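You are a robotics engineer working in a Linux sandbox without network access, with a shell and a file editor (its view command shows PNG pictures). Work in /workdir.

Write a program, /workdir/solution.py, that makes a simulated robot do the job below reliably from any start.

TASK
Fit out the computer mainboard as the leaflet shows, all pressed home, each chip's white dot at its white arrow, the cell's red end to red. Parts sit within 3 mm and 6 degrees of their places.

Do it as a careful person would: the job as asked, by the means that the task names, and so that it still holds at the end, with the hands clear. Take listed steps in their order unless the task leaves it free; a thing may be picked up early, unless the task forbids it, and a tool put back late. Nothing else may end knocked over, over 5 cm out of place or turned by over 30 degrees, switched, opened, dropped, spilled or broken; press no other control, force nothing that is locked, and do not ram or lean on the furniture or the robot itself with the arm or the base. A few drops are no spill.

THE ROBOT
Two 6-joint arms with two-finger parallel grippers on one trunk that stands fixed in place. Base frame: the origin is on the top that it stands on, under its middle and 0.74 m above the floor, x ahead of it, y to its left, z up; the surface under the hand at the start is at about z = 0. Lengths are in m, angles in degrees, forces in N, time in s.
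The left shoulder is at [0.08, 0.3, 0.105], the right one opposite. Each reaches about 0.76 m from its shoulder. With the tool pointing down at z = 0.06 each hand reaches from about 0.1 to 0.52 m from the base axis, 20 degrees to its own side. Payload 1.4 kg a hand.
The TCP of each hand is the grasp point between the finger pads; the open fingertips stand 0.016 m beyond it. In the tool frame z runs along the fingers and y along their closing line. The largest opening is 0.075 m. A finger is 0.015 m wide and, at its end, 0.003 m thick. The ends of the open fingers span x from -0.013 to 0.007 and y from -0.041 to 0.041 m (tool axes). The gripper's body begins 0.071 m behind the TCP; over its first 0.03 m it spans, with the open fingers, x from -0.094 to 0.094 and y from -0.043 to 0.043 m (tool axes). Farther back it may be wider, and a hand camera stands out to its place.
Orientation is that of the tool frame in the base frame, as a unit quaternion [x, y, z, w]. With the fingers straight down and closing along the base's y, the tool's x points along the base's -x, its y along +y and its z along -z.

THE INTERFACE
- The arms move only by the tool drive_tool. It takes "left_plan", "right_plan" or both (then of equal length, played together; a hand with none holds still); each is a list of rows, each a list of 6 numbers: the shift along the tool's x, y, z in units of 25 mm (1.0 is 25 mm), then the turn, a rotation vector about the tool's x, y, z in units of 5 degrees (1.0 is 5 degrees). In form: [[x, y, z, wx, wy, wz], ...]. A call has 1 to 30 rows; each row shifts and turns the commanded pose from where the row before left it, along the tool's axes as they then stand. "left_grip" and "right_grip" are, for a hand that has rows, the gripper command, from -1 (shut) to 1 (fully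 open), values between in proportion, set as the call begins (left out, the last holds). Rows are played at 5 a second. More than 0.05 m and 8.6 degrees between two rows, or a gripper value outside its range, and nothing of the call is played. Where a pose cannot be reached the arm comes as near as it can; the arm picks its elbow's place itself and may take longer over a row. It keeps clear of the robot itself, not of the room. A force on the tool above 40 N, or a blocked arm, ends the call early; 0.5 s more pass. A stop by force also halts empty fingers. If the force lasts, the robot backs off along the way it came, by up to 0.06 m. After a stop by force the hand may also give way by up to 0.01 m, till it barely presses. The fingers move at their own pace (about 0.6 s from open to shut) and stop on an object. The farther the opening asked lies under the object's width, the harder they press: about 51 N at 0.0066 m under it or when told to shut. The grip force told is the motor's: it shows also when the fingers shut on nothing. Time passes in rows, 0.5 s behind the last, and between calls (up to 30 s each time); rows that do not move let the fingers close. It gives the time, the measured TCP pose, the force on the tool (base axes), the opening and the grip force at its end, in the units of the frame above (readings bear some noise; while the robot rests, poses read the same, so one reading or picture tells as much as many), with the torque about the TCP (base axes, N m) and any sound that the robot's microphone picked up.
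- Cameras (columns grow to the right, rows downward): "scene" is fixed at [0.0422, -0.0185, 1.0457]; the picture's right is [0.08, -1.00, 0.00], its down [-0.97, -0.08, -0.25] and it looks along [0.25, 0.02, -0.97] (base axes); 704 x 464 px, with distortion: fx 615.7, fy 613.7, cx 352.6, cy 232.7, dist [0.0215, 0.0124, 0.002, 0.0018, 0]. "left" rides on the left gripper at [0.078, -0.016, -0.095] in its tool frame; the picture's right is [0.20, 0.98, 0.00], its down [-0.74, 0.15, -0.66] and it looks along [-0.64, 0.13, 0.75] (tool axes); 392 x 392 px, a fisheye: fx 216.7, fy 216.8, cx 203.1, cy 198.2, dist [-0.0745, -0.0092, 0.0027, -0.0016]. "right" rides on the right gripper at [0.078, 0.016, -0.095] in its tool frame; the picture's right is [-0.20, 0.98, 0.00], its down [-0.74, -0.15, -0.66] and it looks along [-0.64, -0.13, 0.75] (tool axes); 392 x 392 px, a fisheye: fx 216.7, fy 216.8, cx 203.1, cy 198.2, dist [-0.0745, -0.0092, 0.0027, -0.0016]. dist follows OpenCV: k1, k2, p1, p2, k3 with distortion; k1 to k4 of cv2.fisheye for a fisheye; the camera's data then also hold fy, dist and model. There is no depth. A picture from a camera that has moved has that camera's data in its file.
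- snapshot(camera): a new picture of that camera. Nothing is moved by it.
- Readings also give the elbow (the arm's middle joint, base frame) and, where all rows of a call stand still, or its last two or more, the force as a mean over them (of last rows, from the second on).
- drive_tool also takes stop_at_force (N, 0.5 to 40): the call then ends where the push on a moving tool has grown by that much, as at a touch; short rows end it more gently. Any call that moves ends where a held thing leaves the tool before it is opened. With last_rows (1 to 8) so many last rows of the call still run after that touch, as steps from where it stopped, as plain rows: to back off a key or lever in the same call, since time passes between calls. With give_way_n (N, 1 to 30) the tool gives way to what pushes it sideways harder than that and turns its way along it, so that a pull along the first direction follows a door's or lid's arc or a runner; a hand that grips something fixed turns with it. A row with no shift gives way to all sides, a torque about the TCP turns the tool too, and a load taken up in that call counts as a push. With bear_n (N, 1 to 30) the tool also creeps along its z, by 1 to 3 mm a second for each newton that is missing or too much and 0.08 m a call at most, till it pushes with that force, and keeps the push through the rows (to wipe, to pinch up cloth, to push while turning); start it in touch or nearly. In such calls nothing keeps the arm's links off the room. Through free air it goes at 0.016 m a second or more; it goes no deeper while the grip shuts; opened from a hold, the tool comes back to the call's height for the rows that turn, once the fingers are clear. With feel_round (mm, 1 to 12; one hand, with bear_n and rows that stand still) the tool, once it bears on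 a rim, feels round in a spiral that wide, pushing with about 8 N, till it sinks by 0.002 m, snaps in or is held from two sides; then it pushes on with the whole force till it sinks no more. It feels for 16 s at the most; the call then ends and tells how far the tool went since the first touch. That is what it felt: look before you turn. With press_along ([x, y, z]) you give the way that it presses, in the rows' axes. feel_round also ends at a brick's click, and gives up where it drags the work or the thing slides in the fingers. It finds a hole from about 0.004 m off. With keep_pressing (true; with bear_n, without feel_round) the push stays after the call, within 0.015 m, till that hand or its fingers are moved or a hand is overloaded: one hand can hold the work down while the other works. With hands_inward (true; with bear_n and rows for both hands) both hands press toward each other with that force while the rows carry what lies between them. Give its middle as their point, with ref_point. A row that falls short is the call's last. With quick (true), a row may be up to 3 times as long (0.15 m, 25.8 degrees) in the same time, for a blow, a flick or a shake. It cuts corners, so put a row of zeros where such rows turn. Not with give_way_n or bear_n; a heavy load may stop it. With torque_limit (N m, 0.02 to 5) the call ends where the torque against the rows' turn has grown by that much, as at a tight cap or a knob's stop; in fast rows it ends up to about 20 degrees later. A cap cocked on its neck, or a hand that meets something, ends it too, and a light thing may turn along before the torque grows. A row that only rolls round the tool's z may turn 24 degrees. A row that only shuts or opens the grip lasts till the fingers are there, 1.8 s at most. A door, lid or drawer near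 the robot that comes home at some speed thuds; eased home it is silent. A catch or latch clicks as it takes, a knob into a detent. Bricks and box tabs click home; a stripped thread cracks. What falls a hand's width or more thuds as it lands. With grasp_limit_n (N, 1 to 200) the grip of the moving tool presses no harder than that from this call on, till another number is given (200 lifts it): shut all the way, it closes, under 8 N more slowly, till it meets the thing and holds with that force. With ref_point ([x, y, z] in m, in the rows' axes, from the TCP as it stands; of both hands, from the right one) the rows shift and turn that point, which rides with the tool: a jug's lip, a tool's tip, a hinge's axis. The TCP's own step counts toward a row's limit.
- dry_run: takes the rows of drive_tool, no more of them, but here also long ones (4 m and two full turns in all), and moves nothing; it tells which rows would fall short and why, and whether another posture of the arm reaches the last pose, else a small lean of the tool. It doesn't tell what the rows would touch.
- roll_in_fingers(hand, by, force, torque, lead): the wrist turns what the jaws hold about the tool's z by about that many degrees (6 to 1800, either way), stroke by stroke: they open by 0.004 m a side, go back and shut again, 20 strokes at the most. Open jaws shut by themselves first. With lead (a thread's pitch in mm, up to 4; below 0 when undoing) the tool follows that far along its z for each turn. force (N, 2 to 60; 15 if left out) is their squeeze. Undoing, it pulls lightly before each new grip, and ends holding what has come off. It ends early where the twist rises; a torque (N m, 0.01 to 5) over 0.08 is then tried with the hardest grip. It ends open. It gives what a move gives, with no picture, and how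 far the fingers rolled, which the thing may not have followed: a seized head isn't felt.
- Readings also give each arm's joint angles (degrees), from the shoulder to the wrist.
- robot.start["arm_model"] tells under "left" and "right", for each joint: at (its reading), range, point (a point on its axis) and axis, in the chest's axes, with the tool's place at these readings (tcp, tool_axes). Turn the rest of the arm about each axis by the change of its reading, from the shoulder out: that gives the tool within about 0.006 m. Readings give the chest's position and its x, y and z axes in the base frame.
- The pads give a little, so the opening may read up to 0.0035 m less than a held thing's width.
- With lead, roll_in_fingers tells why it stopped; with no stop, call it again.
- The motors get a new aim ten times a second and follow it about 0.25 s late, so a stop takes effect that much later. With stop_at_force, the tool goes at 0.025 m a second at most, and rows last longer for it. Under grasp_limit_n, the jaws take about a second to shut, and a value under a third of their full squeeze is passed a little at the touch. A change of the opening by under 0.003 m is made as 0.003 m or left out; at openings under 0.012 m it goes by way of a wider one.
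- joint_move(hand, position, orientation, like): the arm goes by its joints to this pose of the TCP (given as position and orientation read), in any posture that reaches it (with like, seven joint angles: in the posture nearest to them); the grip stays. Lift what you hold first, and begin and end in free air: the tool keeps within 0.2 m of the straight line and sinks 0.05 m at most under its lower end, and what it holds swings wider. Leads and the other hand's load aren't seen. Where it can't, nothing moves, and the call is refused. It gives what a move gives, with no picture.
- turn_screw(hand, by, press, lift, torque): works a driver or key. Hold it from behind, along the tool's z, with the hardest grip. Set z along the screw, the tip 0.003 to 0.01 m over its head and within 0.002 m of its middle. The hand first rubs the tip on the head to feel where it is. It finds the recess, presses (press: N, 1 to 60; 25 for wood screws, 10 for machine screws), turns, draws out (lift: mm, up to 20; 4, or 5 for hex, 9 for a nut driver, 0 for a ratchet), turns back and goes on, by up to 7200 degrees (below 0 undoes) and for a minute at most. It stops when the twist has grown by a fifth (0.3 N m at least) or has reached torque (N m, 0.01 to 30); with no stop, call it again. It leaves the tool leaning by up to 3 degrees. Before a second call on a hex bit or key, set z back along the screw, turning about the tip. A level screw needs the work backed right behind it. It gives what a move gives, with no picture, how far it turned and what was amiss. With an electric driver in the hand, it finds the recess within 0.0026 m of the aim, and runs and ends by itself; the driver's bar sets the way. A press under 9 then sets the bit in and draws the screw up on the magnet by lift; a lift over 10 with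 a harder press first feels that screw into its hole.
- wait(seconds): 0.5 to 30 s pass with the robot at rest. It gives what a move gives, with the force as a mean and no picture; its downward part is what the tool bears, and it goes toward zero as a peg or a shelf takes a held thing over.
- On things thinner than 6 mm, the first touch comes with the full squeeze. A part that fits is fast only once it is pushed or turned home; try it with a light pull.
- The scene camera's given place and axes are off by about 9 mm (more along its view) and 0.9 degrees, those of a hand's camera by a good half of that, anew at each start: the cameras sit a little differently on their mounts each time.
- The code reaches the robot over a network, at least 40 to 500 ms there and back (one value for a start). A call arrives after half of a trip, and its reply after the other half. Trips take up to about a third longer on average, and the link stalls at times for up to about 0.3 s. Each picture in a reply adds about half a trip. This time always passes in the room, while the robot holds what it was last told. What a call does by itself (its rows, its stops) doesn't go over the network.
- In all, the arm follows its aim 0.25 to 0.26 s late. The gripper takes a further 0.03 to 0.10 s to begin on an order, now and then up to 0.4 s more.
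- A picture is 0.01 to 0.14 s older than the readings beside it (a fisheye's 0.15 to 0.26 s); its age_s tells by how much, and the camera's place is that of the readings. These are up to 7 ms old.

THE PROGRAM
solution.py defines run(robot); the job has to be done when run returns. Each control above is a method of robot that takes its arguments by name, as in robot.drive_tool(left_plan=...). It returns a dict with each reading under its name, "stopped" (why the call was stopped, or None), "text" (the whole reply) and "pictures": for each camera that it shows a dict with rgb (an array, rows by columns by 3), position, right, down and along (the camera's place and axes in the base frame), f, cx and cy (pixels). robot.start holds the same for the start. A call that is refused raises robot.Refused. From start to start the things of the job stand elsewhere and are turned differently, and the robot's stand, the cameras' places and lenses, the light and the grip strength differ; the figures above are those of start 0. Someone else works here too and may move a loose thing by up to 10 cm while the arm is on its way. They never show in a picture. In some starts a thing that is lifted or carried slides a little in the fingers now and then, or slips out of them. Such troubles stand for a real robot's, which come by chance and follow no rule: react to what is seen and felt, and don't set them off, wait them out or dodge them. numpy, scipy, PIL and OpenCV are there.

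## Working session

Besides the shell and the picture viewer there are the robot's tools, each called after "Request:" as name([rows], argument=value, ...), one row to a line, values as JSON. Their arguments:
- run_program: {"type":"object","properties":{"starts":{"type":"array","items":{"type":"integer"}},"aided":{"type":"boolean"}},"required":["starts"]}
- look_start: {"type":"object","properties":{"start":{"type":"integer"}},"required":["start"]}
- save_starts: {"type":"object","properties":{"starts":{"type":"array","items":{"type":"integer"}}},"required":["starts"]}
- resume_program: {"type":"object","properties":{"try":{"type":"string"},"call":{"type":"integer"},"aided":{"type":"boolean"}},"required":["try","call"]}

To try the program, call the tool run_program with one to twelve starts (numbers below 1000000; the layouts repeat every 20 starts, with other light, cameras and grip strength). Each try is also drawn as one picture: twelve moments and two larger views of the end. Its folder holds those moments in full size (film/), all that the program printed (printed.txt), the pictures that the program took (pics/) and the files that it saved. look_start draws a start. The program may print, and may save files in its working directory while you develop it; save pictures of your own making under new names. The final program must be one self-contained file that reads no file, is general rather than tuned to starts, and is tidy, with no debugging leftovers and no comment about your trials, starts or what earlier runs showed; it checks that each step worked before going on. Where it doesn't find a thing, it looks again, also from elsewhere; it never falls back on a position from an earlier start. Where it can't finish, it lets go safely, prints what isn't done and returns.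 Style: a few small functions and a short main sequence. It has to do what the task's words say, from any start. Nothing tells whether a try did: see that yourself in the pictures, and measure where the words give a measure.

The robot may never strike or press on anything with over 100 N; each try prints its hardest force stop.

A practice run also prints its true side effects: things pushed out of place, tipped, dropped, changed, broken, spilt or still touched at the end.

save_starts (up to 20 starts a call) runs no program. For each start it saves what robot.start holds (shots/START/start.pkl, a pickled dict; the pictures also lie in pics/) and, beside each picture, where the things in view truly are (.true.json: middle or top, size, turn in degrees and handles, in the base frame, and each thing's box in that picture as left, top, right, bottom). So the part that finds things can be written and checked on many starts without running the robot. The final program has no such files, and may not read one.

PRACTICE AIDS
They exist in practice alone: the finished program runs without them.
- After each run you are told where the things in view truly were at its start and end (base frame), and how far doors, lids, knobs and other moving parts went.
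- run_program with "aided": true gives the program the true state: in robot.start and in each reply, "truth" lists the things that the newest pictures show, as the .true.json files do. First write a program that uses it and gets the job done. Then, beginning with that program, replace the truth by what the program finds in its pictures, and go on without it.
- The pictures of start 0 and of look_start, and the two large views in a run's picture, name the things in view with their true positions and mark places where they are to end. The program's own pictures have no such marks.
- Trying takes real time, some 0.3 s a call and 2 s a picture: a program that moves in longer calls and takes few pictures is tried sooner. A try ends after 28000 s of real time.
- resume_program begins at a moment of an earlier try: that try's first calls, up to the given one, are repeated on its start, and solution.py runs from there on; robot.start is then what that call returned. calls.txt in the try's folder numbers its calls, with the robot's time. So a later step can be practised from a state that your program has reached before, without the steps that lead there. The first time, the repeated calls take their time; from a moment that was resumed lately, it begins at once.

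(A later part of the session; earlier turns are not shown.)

View /workdir/tmp/m1.png

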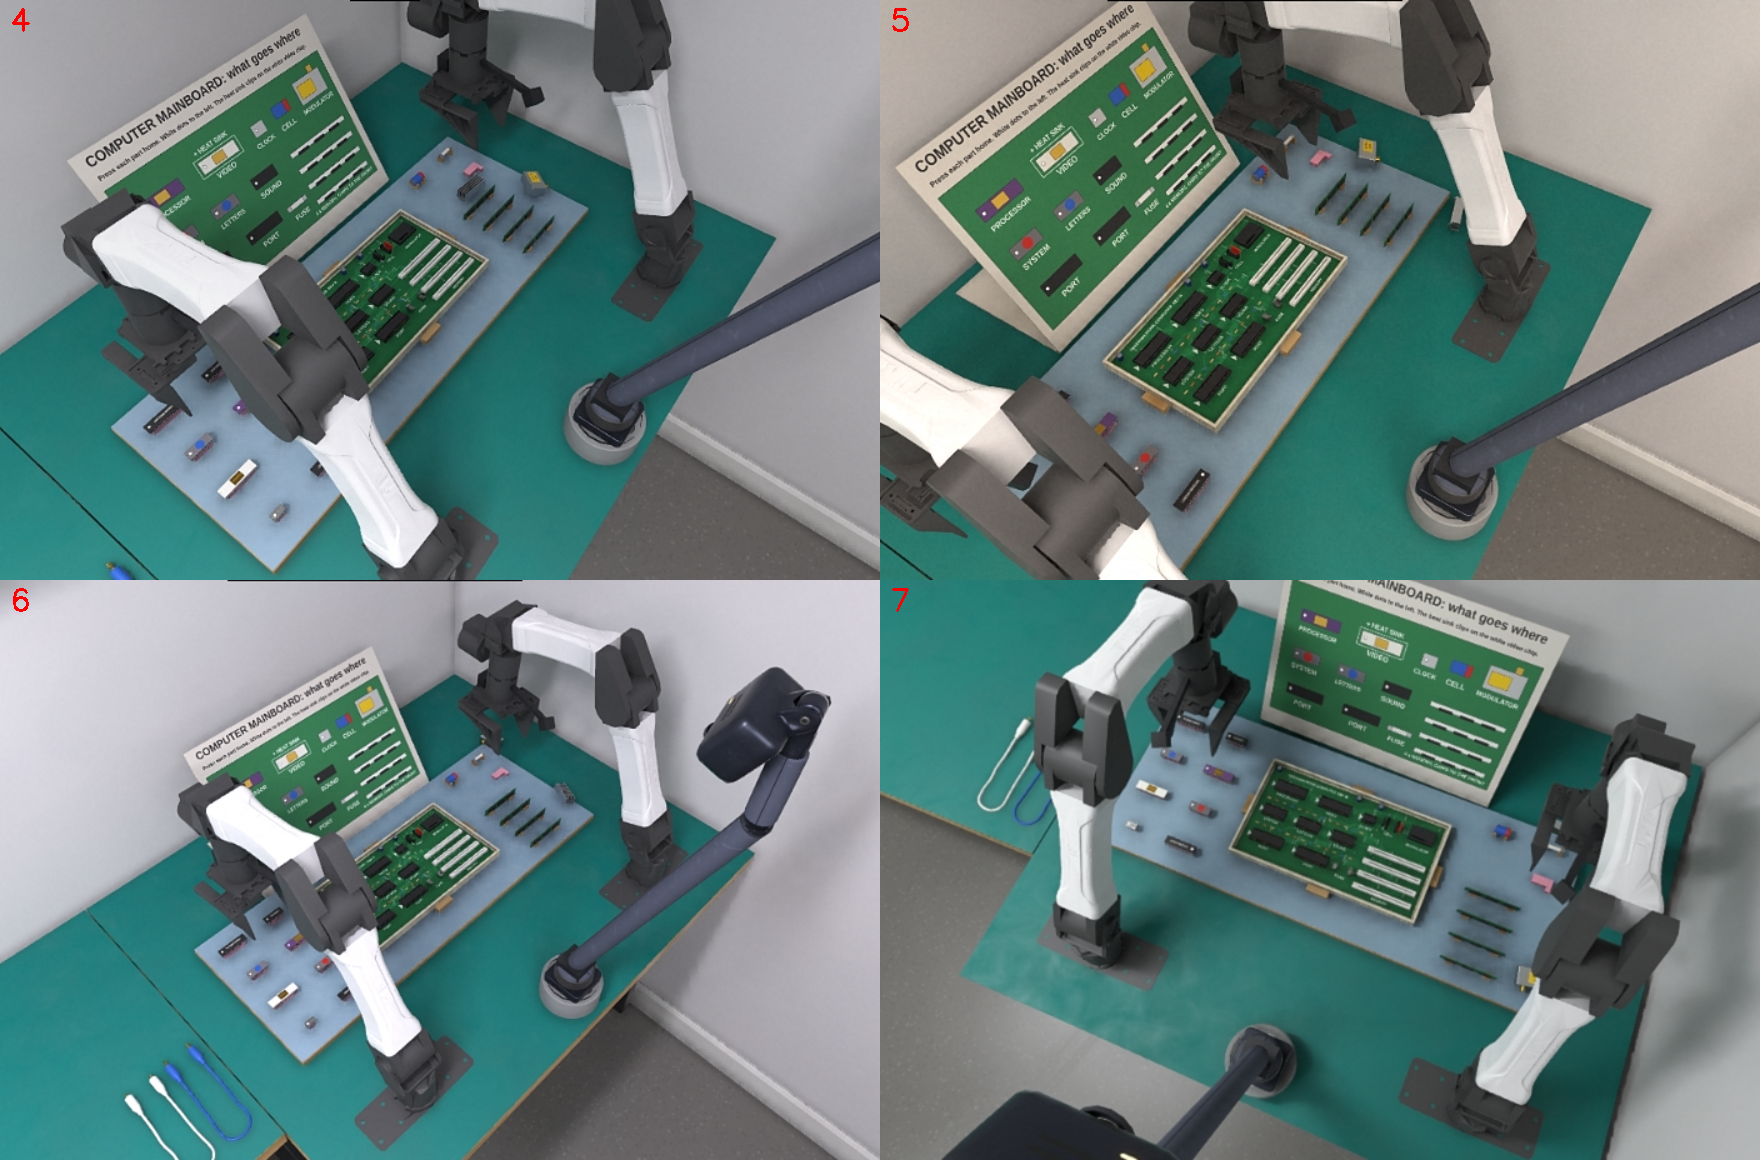

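View /workdir/tmp/m2.png

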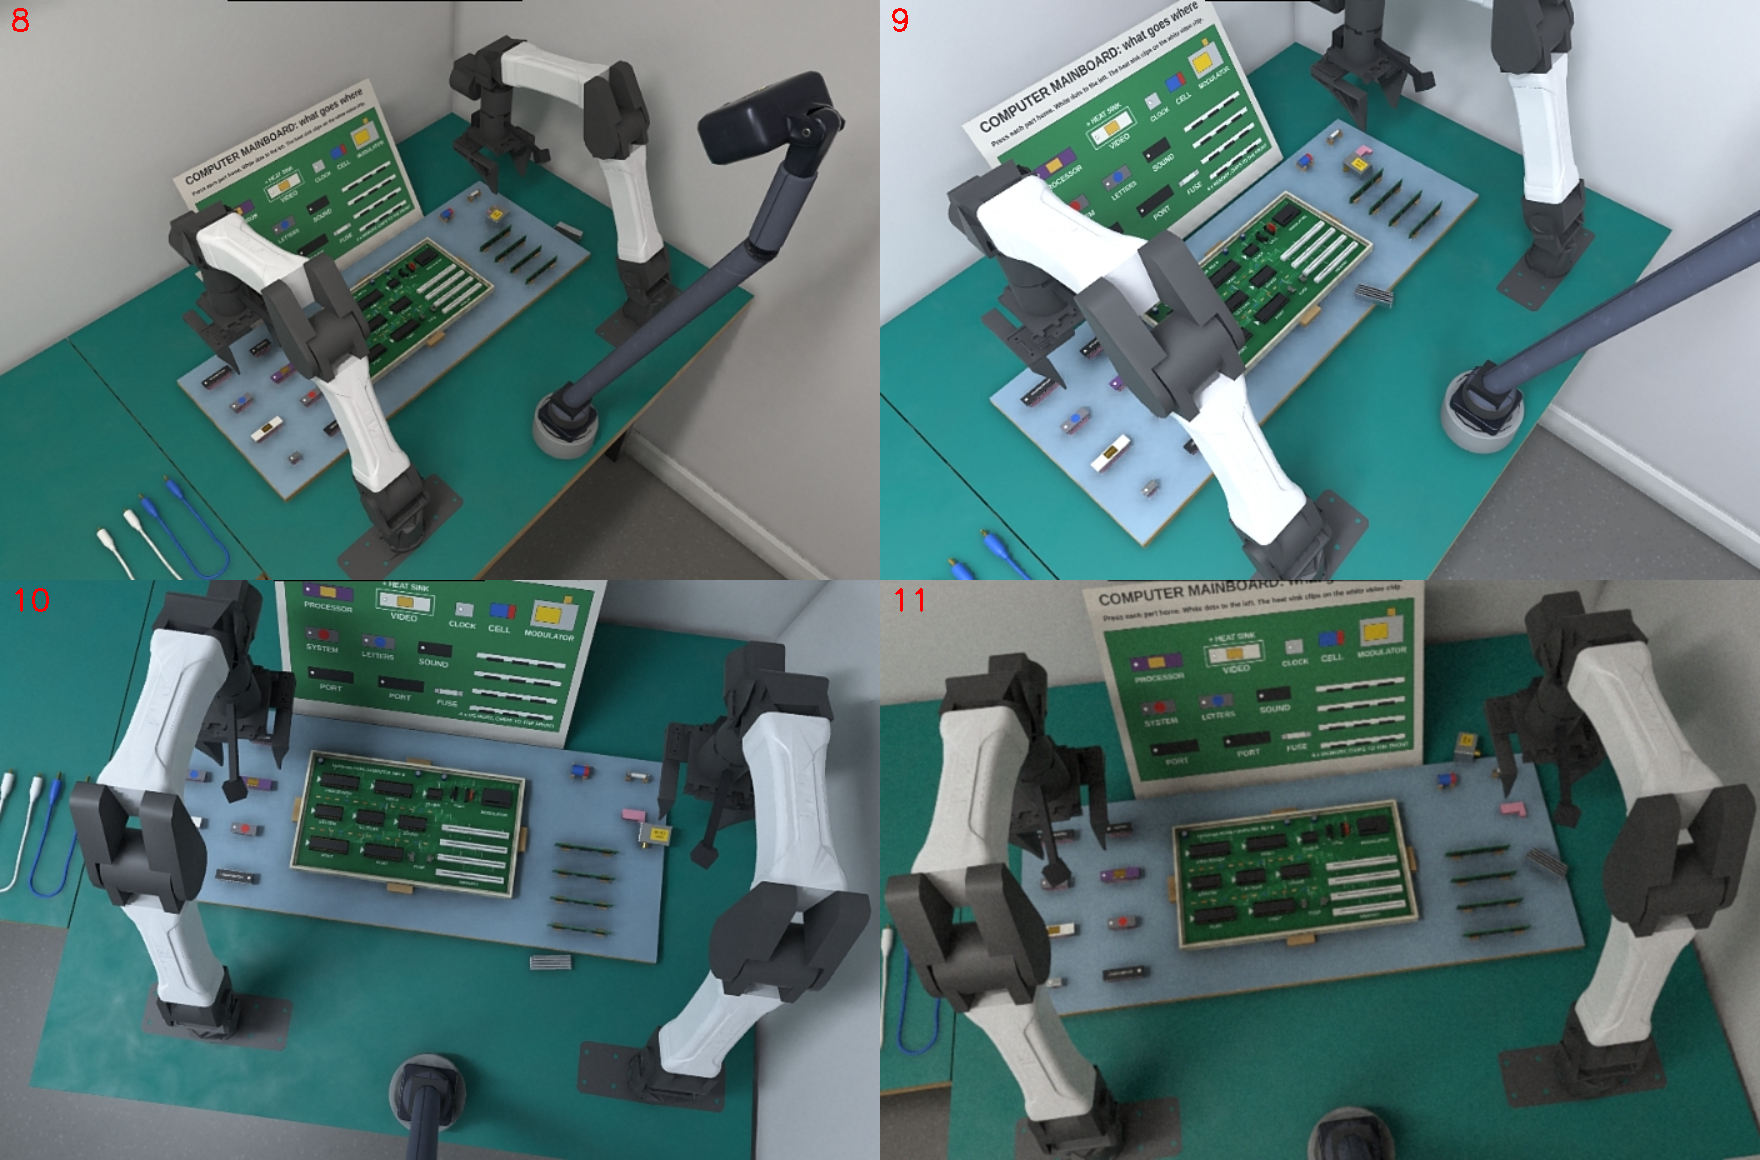

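View /workdir/tmp/m3.png

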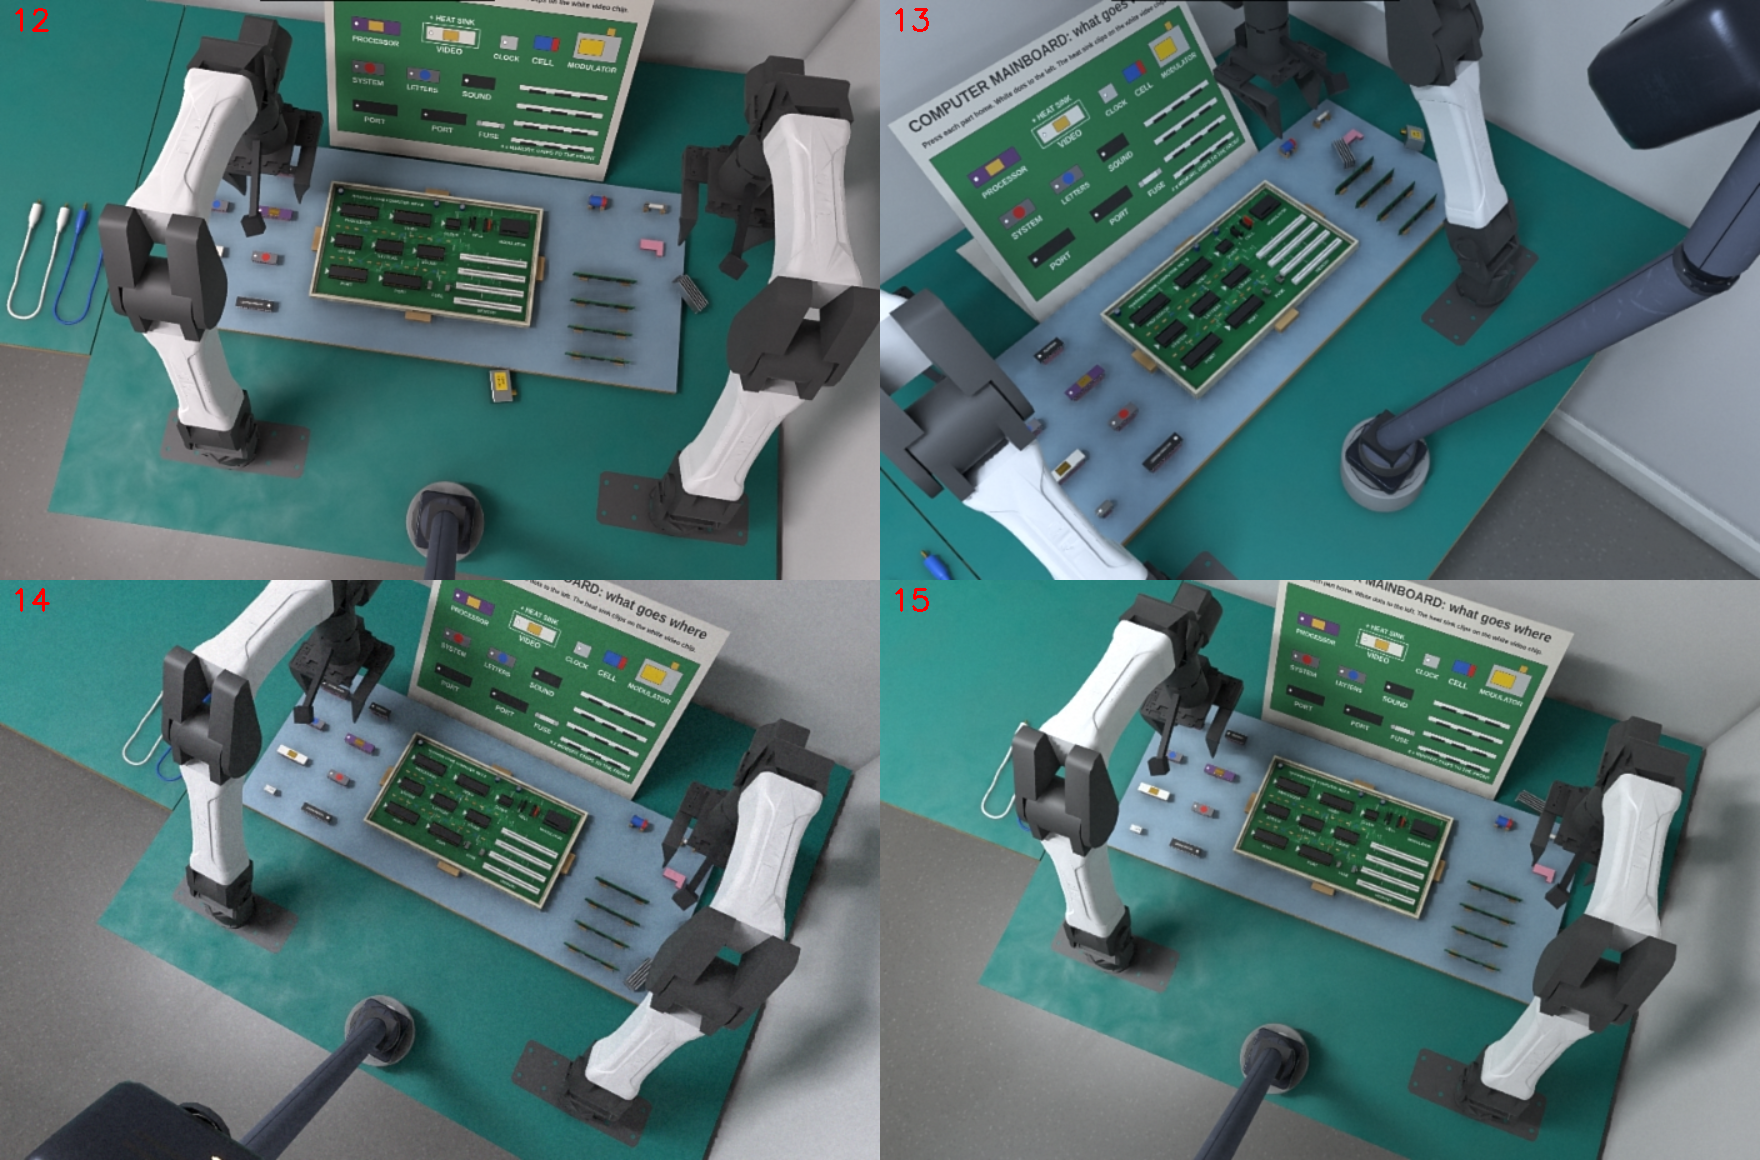

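View /workdir/tmp/m4.png

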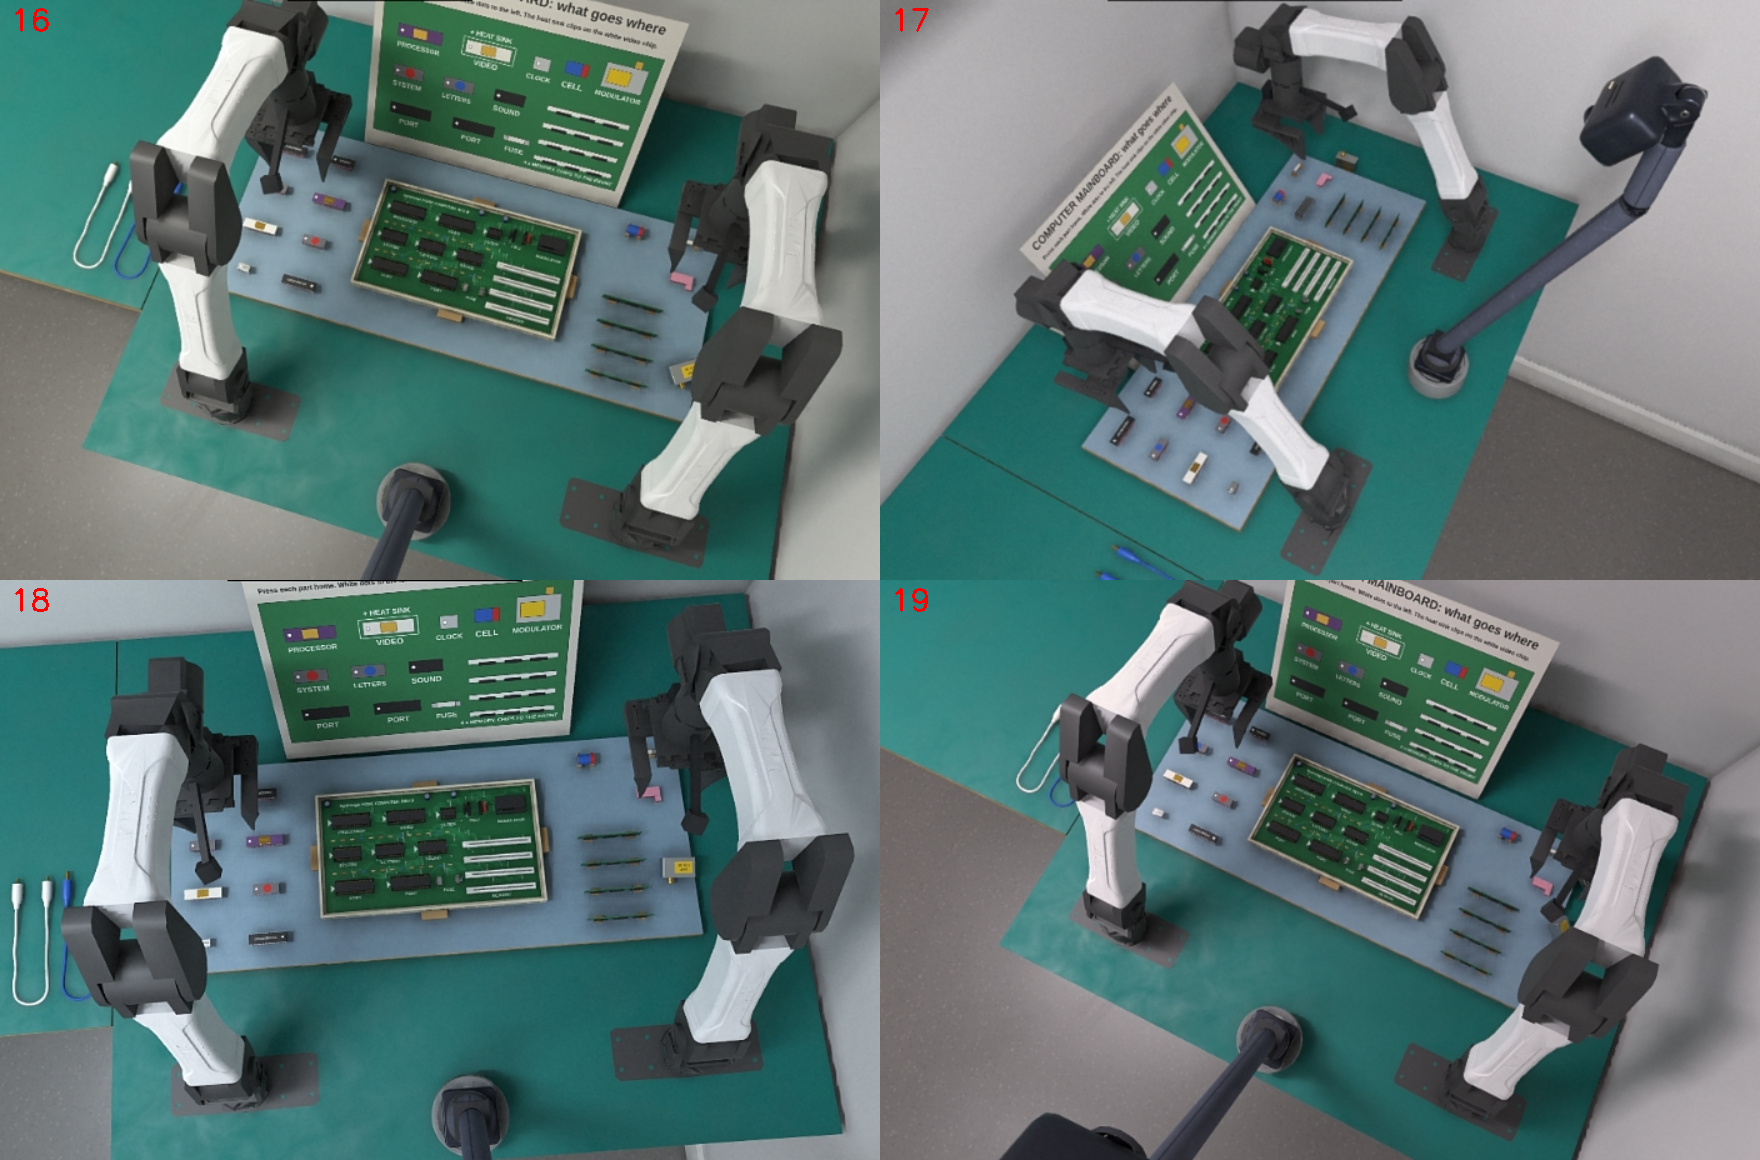

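```bash
cd /workdir; mkdir -p dev; cat > dev/base0.py <<'E'
import numpy as np, cv2, pickle, time
from scipy.spatial.transform import Rotation as Rot
np.set_printoptions(precision=4, suppress=True, linewidth=160)
DOWN = np.diag([-1.0, 1.0, -1.0])
def down(yaw, pitch=0.0, roll=0.0):
    return Rot.from_euler('z', yaw, degrees=True).as_matrix() @ DOWN @ Rot.from_euler('yx', [pitch, roll], degrees=True).as_matrix()
LOG=[]
class Arm:
    def __init__(s, robot, side):
        s.robot, s.side = robot, side
        s.take(robot.start)
        s.cp, s.cR = s.p.copy(), s.R.copy()
    def take(s, r):
        s.r = r
        s.p = np.array(r[s.side+'_position']); s.R = Rot.from_quat(r[s.side+'_orientation']).as_matrix()
    def rows(s, p, R, step=0.03, ang=8.0, hold=0):
        rv = Rot.from_matrix(s.cR.T @ R).as_rotvec()
        n = int(max(1, np.ceil(np.linalg.norm(p-s.cp)/step), np.ceil(np.degrees(np.linalg.norm(rv))/ang)))
        out=[]
        for i in range(n):
            Ri = s.cR @ Rot.from_rotvec(rv*i/n).as_matrix()
            out.append(list(Ri.T@(p-s.cp)/n/0.025)+list(np.degrees(rv)/n/5))
        return [[float(v) for v in r] for r in out]+[[0.]*6]*hold
    def move(s, p, R, grip=None, step=0.03, hold=2, **kw):
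        p=np.array(p,float)
        rows=s.rows(p,R,step,hold=hold)
        if grip is not None: kw[s.side+'_grip']=grip
        for i in range(0,len(rows),30):
            r=s.robot.drive_tool(**{s.side+'_plan':rows[i:i+30]},**kw)
        s.cp,s.cR=p,R
        s.take(r)
        LOG.append(dict(kind='move',side=s.side,cp=p,cR=R,r=r))
        print(s.side,'t',r['time'],'cmd',p,'err',(s.p-p)*1000,'rot',np.degrees(Rot.from_matrix(s.R@R.T).as_rotvec()),'F',r[s.side+'_ft_force'],'q',r[s.side+'_joint angles'],'stop',r['stopped'],list(r.get('pictures',{})))
        return r
    def snap(s, cam=None):
        r=s.robot.snapshot(camera=cam or s.side)
        LOG.append(dict(kind='snap',side=s.side,cp=s.cp,cR=s.cR,r=r))
        return r
def dump():
    pickle.dump(LOG,open('log.pkl','wb'))
E
cat > dev/ex1.py <<'E'
def run(robot):
    L=Arm(robot,'left'); Rr=Arm(robot,'right')
    print(robot.start.get('truth'))
    print([a for a in dir(robot) if not a.startswith('_')])
    try:
        r=L.move([0.36,0.30,0.10],down(-90)); print(r['text']); print(r.keys())
        r=L.snap(); print(r['text']); print(r.keys())
        for x,y in [(0.43,0.30),(0.29,0.30),(0.25,0.258),(0.39,0.258)]:
            L.move([x,y,0.065],down(-90)); L.snap()
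        L.move([0.37,0.2,0.1],down(-90))
        for x,y,z in [(0.37,0.08,0.1),(0.40,0.11,0.07),(0.33,0.10,0.07),(0.40,0.02,0.07),(0.33,0.02,0.07)]:
            L.move([x,y,z],down(-90)); L.snap()
        for x,y,z in [(0.33,0.08,0.07),(0.40,0.08,0.07)]:
            L.move([x,y,z],down(0)); L.snap()
        L.move([0.3,0.3,0.15],down(0))
        for x,y,z,yaw in [(0.4,-0.27,0.1,0),(0.48,-0.25,0.07,0),(0.30,-0.23,0.07,0),(0.22,-0.23,0.07,0),(0.30,-0.23,0.07,90),(0.46,-0.25,0.07,90),(0.40,-0.3,0.07,90),(0.4,-0.07,0.1,90),(0.41,-0.03,0.075,90),(0.33,-0.03,0.075,90),(0.33,-0.05,0.075,0),(0.42,-0.03,0.075,0)]:
            Rr.move([x,y,z],down(yaw)); Rr.snap()
        Rr.move([0.3,-0.05,0.2],down(0,-35)); Rr.snap()
        Rr.move([0.3,-0.3,0.2],down(0)); Rr.snap('scene')
    finally:
        dump()
E
cat dev/base0.py dev/ex1.py > solution.py
```

```text
(no output)
```

Request:
run_program(starts=[0], aided=true)

```text
start 0: the program ran to its end; ended at 62 s after 54 calls; force stops 0; side effects: none; picture: runs/003_start0/film.png
truly, at the start (base frame, m): processor chip middle [0.393, 0.258, 0.024], turned -90.0 degrees; video chip middle [0.323, 0.346, 0.024], turned -90.0 degrees; clock crystal middle [0.253, 0.346, 0.024], turned -90.0 degrees; red-spot program chip middle [0.323, 0.258, 0.024], turned -90.0 degrees; blue-spot program chip middle [0.393, 0.346, 0.024], turned -90.0 degrees; sound chip middle [0.463, 0.258, 0.024], turned -90.0 degrees; port chip middle [0.463, 0.346, 0.024], turned -90.0 degrees; port chip middle [0.253, 0.258, 0.024], turned 90.0 degrees; clock cell middle [0.477, -0.209, 0.027], turned -90.0 degrees; ceramic fuse middle [0.482, -0.294, 0.026], turned -90.0 degrees; modulator can middle [0.394, -0.345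, 0.021], turned -175.0 degrees; memory module middle [0.243, -0.229, 0.024], turned -90.0 degrees; memory module middle [0.282, -0.229, 0.024], turned -90.0 degrees; memory module middle [0.321, -0.229, 0.024], turned -90.0 degrees; memory module middle [0.36, -0.229, 0.024], turned -90.0 degrees; heat sink middle [0.195, -0.231, 0.016], turned -139.0 degrees
truly, at the end (base frame, m): processor chip middle [0.393, 0.258, 0.024], turned -90.0 degrees; video chip middle [0.323, 0.346, 0.024], turned -90.0 degrees; clock crystal middle [0.253, 0.346, 0.024], turned -90.0 degrees; red-spot program chip middle [0.323, 0.258, 0.024], turned -90.0 degrees; blue-spot program chip middle [0.393, 0.346, 0.024], turned -90.0 degrees; sound chip middle [0.463, 0.258, 0.024], turned -90.0 degrees; port chip middle [0.463, 0.346, 0.024], turned -90.0 degrees; port chip middle [0.253, 0.258, 0.024], turned 90.0 degrees; clock cell middle [0.477, -0.209, 0.027], turned -90.0 degrees; ceramic fuse middle [0.482, -0.294, 0.026], turned -90.0 degrees; modulator can middle [0.394, -0.345, 0.021], turned -175.0 degrees; memory module middle [0.243, -0.229, 0.024], turned -90.0 degrees; memory module middle [0.282, -0.229, 0.024], turned -90.0 degrees; memory module middle [0.321, -0.229, 0.024], turned -90.0 degrees; memory module middle [0.36, -0.229, 0.024], turned -90.0 degrees; heat sink middle [0.195, -0.231, 0.016], turned -139.0 degrees
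40.0, 0.0, 62.6, 77.2, 90.0, 29.8] stop None []
left t 30.4 cmd [0.3  0.3  0.15] err [ 3.3 -0.4  0.3] rot [ 0.573  -0.1146  0.    ] F [0.6, -0.4, 0.9] q [0.4, 3.4, 0.0, 95.3, 81.2, 90.6, 0.4] stop None []
right t 31.8 cmd [ 0.4  -0.27  0.1 ] err [-0.9 -0.4 -2.3] rot [0.1146 0.573  0.1146] F [2.2, -0.5, 0.1] q [4.4, 25.8, 0.0, 79.2, 75.7, 89.8, 4.3] stop None []
right t 33.6 cmd [ 0.48 -0.25  0.07] err [ 0.4 -1.8  2.7] rot [ 0.2292 -0.2292  0.1146] F [-2.3, 0.0, -1.4] q [5.9, 47.9, 0.0, 48.7, 83.1, 89.8, 5.8] stop None []
right t 36.2 cmd [ 0.3  -0.23  0.07] err [-0.3 -0.7  0.7] rot [0.     0.3438 0.2292] F [1.3, 0.0, 0.3] q [13.7, 6.0, 0.0, 110.8, 63.5, 89.9, 13.5] stop None []
right t 38.0 cmd [ 0.22 -0.23  0.07] err [ 1.2  0.9 -0.1] rot [0.2292 0.     0.1146] F [2.0, -0.8, 1.3] q [18.9, -10.8, 0.0, 127.0, 63.7, 89.8, 18.8] stop None []
right t 41.6 cmd [ 0.3  -0.23  0.07] err [-0.5  0.2 -0.8] rot [-0.081   0.081  -0.4049] F [-0.8, -1.5, -0.8] q [25.5, 0.3, 0.0, 117.2, 62.7, 90.0, -64.1] stop None []
right t 44.0 cmd [ 0.46 -0.25  0.07] err [0.8 1.4 0.3] rot [-0.1621 -0.3242 -0.1621] F [-8.4, -1.8, -2.9] q [13.5, 32.0, 0.0, 76.0, 71.8, 90.3, -76.3] stop None []
right t 45.8 cmd [ 0.4  -0.3   0.07] err [ 0.9  2.  -0.6] rot [-0.5673  0.4052 -0.1621] F [4.9, 1.5, 0.6] q [7.9, 17.3, 0.0, 97.5, 65.7, 90.4, -81.9] stop None []
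right t 48.5 cmd [ 0.4  -0.07  0.1 ] err [-0.3  0.5  0.4] rot [ 0.2431 -0.081   0.    ] F [-2.2, -1.7, -0.5] q [38.8, 38.8, 0.0, 58.1, 82.9, 89.8, -51.2] stop None []
right t 50.1 cmd [ 0.41  -0.03   0.075] err [2.2 0.7 1.4] rot [ 0.4052 -0.2431  0.    ] F [5.9, 4.0, 1.6] q [41.7, 49.9, 0.0, 44.4, 85.4, 89.9, -48.3] stop None []
right t 51.9 cmd [ 0.33  -0.03   0.075] err [ 1.   0.1 -2.5] rot [-0.1621  0.4862  0.1621] F [1.3, 1.5, 0.4] q [49.1, 33.3, 0.0, 73.4, 73.7, 89.8, -41.0] stop None []
right t 55.5 cmd [ 0.33  -0.05   0.075] err [ 0.2  0.5 -1.1] rot [-0.2292  0.1146  0.3438] F [1.7, 0.7, 0.4] q [38.6, 29.8, 0.0, 78.5, 71.9, 90.0, 38.2] stop None []
right t 57.0 cmd [ 0.42  -0.03   0.075] err [-6.4 -2.5  0.6] rot [ 0.2292 -0.4584  0.    ] F [-7.9, -4.7, -3.2] q [34.0, 52.8, 0.0, 39.2, 87.5, 90.1, 34.0] stop None []
right t 59.5 cmd [ 0.3  -0.05  0.2 ] err [-5.4  0.5 -2.7] rot [ 0.259  -0.1662  0.322 ] F [1.0, 0.2, 0.4] q [55.0, 2.4, 0.0, 88.0, 67.3, 117.9, 49.2] stop None []
right t 62.0 cmd [ 0.3 -0.3  0.2] err [-7.4 25.  -5.1] rot [-0.4586 -4.7003 -0.4586] F [-0.2, 0.0, -1.2] q [5.7, -1.0, 0.0, 88.9, 87.4, 91.0, 6.0] stop None []
```

```bash
cd /workdir; ls runs/003_start0 runs/003_start0/pics | head -80; cut -c1-400 runs/003_start0/printed.txt | head -80; head -20 runs/003_start0/calls.txt | cut -c1-300
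```

```text
runs/003_start0:
calls.txt
film
film.png
log.pkl
pics
printed.txt
solution.py

runs/003_start0/pics:
000_left.json
000_left.png
000_right.json
000_right.png
000_scene.json
000_scene.png
002_left.json
002_left.png
005_left.json
005_left.png
007_left.json
007_left.png
009_left.json
009_left.png
012_left.json
012_left.png
015_left.json
015_left.png
018_left.json
018_left.png
020_left.json
020_left.png
022_left.json
022_left.png
025_left.json
025_left.png
027_left.json
027_left.png
030_left.json
030_left.png
033_right.json
033_right.png
036_right.json
036_right.png
038_right.json
038_right.png
040_right.json
040_right.png
043_right.json
043_right.png
045_right.json
045_right.png
047_right.json
047_right.png
050_right.json
050_right.png
052_right.json
052_right.png
054_right.json
054_right.png
057_right.json
057_right.png
059_right.json
059_right.png
061_right.json
061_right.png
064_scene.json
064_scene.png
[{'name': 'processor chip', 'centre': [0.393, 0.258, 0.024], 'size': [0.052, 0.016, 0.008], 'yaw': -90.0, 'tilt': 0, 'foot_top_z': [0.02, 0.028]}, {'name': 'video chip', 'centre': [0.323, 0.346, 0.024], 'size': [0.052, 0.016, 0.008], 'yaw': -90.0, 'tilt': 0, 'foot_top_z': [0.02, 0.028]}, {'name': 'clock crystal', 'centre': [0.253, 0.346, 0.024], 'size': [0.019, 0.012, 0.008], 'yaw': -90.0, 'tilt':
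['Refused', 'start']
left t 3.4 cmd [0.36 0.3  0.1 ] err [ 0.8  0.3 -0.8] rot [0.081  0.5673 0.3242] F [5.0, 0.1, 1.9] q [8.3, 7.8, 0.0, 102.1, 70.7, 90.0, -81.4] stop None []
time: 3.4
left_position: [0.3608, 0.3003, 0.0992]
left_orientation: [0.705, 0.709, -0.003, -0.004]
left_ft_force: [5.0, 0.1, 1.9]
left_mean force: [3.14, 0.22, 1.0]
left_moment: [0.01, 0.03, -0.04]
left_opening: 0.075
left_gripper_force: 0.1
left_joint angles: [8.3, 7.8, 0.0, 102.1, 70.7, 90.0, -81.4]
left_elbow: [0.1151, 0.2921, 0.3669]
right_position: [0.3976, -0.2963, 0.1187]
right_orientation: [0.0, 1.0, 0.003, -0.018]
right_ft_force: [-0.2, 0.0, 0.4]
right_mean force: [-0.24, -0.07, -0.35]
right_moment: [0.02, 0.01, 0.01]
right_opening: 0.075
right_gripper_force: 0.0
right_joint angles: [0.4, 26.6, 0.0, 73.5, 81.9, 89.7, 0.4]
right_elbow: [0.198, -0.2989, 0.3411]
left joints allow a turn about the tool's z of: [30.0, -210.0]
chest position: [-0.0, -0.0001, 0.1051]
chest axes: [[1.0, 0.0, 0.0], [0.0, 1.0, 0.0], [0.0, 0.0, 1.0]]
dict_keys(['stopped', 'text', 'time', 'left_position', 'left_orientation', 'left_ft_force', 'left_mean force', 'left_moment', 'left_opening', 'left_gripper_force', 'left_joint angles', 'left_elbow', 'right_position', 'right_orientation', 'right_ft_force', 'right_mean force', 'right_moment', 'right_opening', 'right_gripper_force', 'right_joint angles', 'right_elbow', "left joints allow a turn about
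taken
dict_keys(['stopped', 'text', 'taken', 'truth', 'pictures'])
left t 5.2 cmd [0.43  0.3   0.065] err [-1.7 -1.9  0.9] rot [ 0.081   0.4052 -0.    ] F [-1.5, -0.1, -0.2] q [7.1, 23.3, 0.0, 90.0, 67.2, 90.1, -82.8] stop None []
left t 7.4 cmd [0.29  0.3   0.065] err [1.8 0.1 0.4] rot [-0.     0.162 -0.081] F [2.7, -0.5, 0.8] q [10.7, -6.1, 0.0, 124.1, 62.1, 90.0, -79.4] stop None []
left t 8.9 cmd [0.25  0.258 0.065] err [ 2.7 -0.5 -0.2] rot [-0.3242 -0.     -0.    ] F [1.5, -0.1, 0.4] q [24.0, -11.9, 0.0, 129.0, 62.9, 89.7, -66.0] stop None []
left t 11.1 cmd [0.39  0.258 0.065] err [-1.  -1.7  0.4] rot [-0.081  -0.2431 -0.    ] F [-3.1, 0.2, -1.0] q [14.9, 16.1, 0.0, 99.8, 63.9, 89.9, -75.1] stop None []
left t 12.9 cmd [0.37 0.2  0.1 ] err [ 0.4 -0.1 -2.8] rot [-0.162   0.4859 -0.081 ] F [0.4, 0.4, -0.9] q [24.8, 15.9, 0.0, 92.7, 71.8, 89.7, -65.3] stop None []
left t 14.9 cmd [0.37 0.08 0.1 ] err [-1.4 -1.1  0.5] rot [-0.5673  0.2431 -0.1621] F [4.5, -2.9, 0.7] q [40.4, 30.5, 0.0, 71.3, 78.0, 89.4, -49.7] stop None []
left t 16.5 cmd [0.4  0.11 0.07] err [-1.8 -2.3  2.7] rot [-0.5669  0.2429  0.081 ] F [0.1, -1.1, 0.4] q [34.7, 32.0, 0.0, 75.2, 72.6, 89.5, -55.2] stop None []
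left t 18.3 cmd [0.33 0.1  0.07] err [-0.3  0.8 -1.6] rot [-0.162   0.8098 -0.081 ] F [2.2, -0.4, 1.0] q [41.7, 21.4, 0.0, 91.8, 67.3, 89.4, -48.3] stop None []
left t 20.3 cmd [0.4  0.02 0.07] err [0.  0.7 2.9] rot [-0.6479  0.3239 -0.081 ] F [-2.7, 3.1, -0.6] q [43.3, 48.7, 0.0, 47.2, 83.8, 89.3, -46.8] stop None []
left t 22.1 cmd [0.33 0.02 0.07] err [ 0.1  1.1 -1.8] rot [-0.081   0.8908 -0.081 ] F [2.7, -1.1, 0.4] q [49.8, 34.9, 0.0, 71.8, 73.8, 89.3, -40.3] stop None []
left t 25.6 cmd [0.33 0.08 0.07] err [-0.6 -0.4 -1.7] rot [ 0.2292  0.3438 -0.3438] F [0.5, -1.1, 0.0] q [35.1, 25.9, 0.0, 85.6, 69.0, 89.9, 34.7] stop None []
left t 27.4 cmd [0.4  0.08 0.07] err [ 0.1 -0.4  2.1] rot [-0.1146 -0.3438 -0.1146] F [-2.6, 1.3, -1.4] q [29.9, 40.0, 0.0, 62.6, 77.2, 90.0, 29.8] stop None []
left t 30.4 cmd [0.3  0.3  0.15] err [ 3.3 -0.4  0.3] rot [ 0.573  -0.1146  0.    ] F [0.6, -0.4, 0.9] q [0.4, 3.4, 0.0, 95.3, 81.2, 90.6, 0.4] stop None []
right t 31.8 cmd [ 0.4  -0.27  0.1 ] err [-0.9 -0.4 -2.3] rot [0.1146 0.573  0.1146] F [2.2, -0.5, 0.1] q [4.4, 25.8, 0.0, 79.2, 75.7, 89.8, 4.3] stop None []
right t 33.6 cmd [ 0.48 -0.25  0.07] err [ 0.4 -1.8  2.7] rot [ 0.2292 -0.2292  0.1146] F [-2.3, 0.0, -1.4] q [5.9, 47.9, 0.0, 48.7, 83.1, 89.8, 5.8] stop None []
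right t 36.2 cmd [ 0.3  -0.23  0.07] err [-0.3 -0.7  0.7] rot [0.     0.3438 0.2292] F [1.3, 0.0, 0.3] q [13.7, 6.0, 0.0, 110.8, 63.5, 89.9, 13.5] stop None []
right t 38.0 cmd [ 0.22 -0.23  0.07] err [ 1.2  0.9 -0.1] rot [0.2292 0.     0.1146] F [2.0, -0.8, 1.3] q [18.9, -10.8, 0.0, 127.0, 63.7, 89.8, 18.8] stop None []
right t 41.6 cmd [ 0.3  -0.23  0.07] err [-0.5  0.2 -0.8] rot [-0.081   0.081  -0.4049] F [-0.8, -1.5, -0.8] q [25.5, 0.3, 0.0, 117.2, 62.7, 90.0, -64.1] stop None []
right t 44.0 cmd [ 0.46 -0.25  0.07] err [0.8 1.4 0.3] rot [-0.1621 -0.3242 -0.1621] F [-8.4, -1.8, -2.9] q [13.5, 32.0, 0.0, 76.0, 71.8, 90.3, -76.3] stop None []
right t 45.8 cmd [ 0.4  -0.3   0.07] err [ 0.9  2.  -0.6] rot [-0.5673  0.4052 -0.1621] F [4.9, 1.5, 0.6] q [7.9, 17.3, 0.0, 97.5, 65.7, 90.4, -81.9] stop None []
right t 48.5 cmd [ 0.4  -0.07  0.1 ] err [-0.3  0.5  0.4] rot [ 0.2431 -0.081   0.    ] F [-2.2, -1.7, -0.5] q [38.8, 38.8, 0.0, 58.1, 82.9, 89.8, -51.2] stop None []
right t 50.1 cmd [ 0.41  -0.03   0.075] err [2.2 0.7 1.4] rot [ 0.4052 -0.2431  0.    ] F [5.9, 4.0, 1.6] q [41.7, 49.9, 0.0, 44.4, 85.4, 89.9, -48.3] stop None []
right t 51.9 cmd [ 0.33  -0.03   0.075] err [ 1.   0.1 -2.5] rot [-0.1621  0.4862  0.1621] F [1.3, 1.5, 0.4] q [49.1, 33.3, 0.0, 73.4, 73.7, 89.8, -41.0] stop None []
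right t 55.5 cmd [ 0.33  -0.05   0.075] err [ 0.2  0.5 -1.1] rot [-0.2292  0.1146  0.3438] F [1.7, 0.7, 0.4] q [38.6, 29.8, 0.0, 78.5, 71.9, 90.0, 38.2] stop None []
right t 57.0 cmd [ 0.42  -0.03   0.075] err [-6.4 -2.5  0.6] rot [ 0.2292 -0.4584  0.    ] F [-7.9, -4.7, -3.2] q [34.0, 52.8, 0.0, 39.2, 87.5, 90.1, 34.0] stop None []
right t 59.5 cmd [ 0.3  -0.05  0.2 ] err [-5.4  0.5 -2.7] rot [ 0.259  -0.1662  0.322 ] F [1.0, 0.2, 0.4] q [55.0, 2.4, 0.0, 88.0, 67.3, 117.9, 49.2] stop None []
right t 62.0 cmd [ 0.3 -0.3  0.2] err [-7.4 25.  -5.1] rot [-0.4586 -4.7003 -0.4586] F [-0.2, 0.0, -1.2] q [5.7, -1.0, 0.0, 88.9, 87.4, 91.0, 6.0] stop None []
1 3.4 s drive_tool
2 3.5 s snapshot
3 5.2 s drive_tool
4 5.3 s snapshot
5 7.4 s drive_tool
6 7.5 s snapshot
7 8.9 s drive_tool
8 9.1 s snapshot
9 11.1 s drive_tool
10 11.2 s snapshot
11 12.9 s drive_tool
12 14.9 s drive_tool
13 15.1 s snapshot
14 16.5 s drive_tool
15 16.6 s snapshot
16 18.3 s drive_tool
17 18.4 s snapshot
18 20.3 s drive_tool
19 20.4 s snapshot
20 22.1 s drive_tool
```

```bash
cd /workdir; cat > dev/mont.py <<'E'
import sys,cv2,numpy as np,os
out=sys.argv[1]; sc=float(sys.argv[2]); cols=int(sys.argv[3]); fs=sys.argv[4:]
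ims=[]
for f in fs:
    im=cv2.imread(f); im=cv2.resize(im,None,fx=sc,fy=sc,interpolation=cv2.INTER_CUBIC)
    cv2.putText(im,os.path.basename(f)[:-4],(5,18),0,0.55,(0,255,255),1); ims.append(im)
h=max(i.shape[0] for i in ims); w=max(i.shape[1] for i in ims)
ims=[cv2.copyMakeBorder(i,0,h-i.shape[0],0,w-i.shape[1],0) for i in ims]
while len(ims)%cols: ims.append(np.zeros_like(ims[0]))
cv2.imwrite(out,np.vstack([np.hstack(ims[i:i+cols]) for i in range(0,len(ims),cols)]))
E
P=runs/003_start0/pics; python3 dev/mont.py tmp/a.png 2.3 2 $P/005_left.png $P/007_left.png $P/009_left.png $P/012_left.png;  python3 dev/mont.py tmp/b.png 2.3 2 $P/015_left.png $P/018_left.png $P/022_left.png $P/027_left.png
```

```text
(no output)
```

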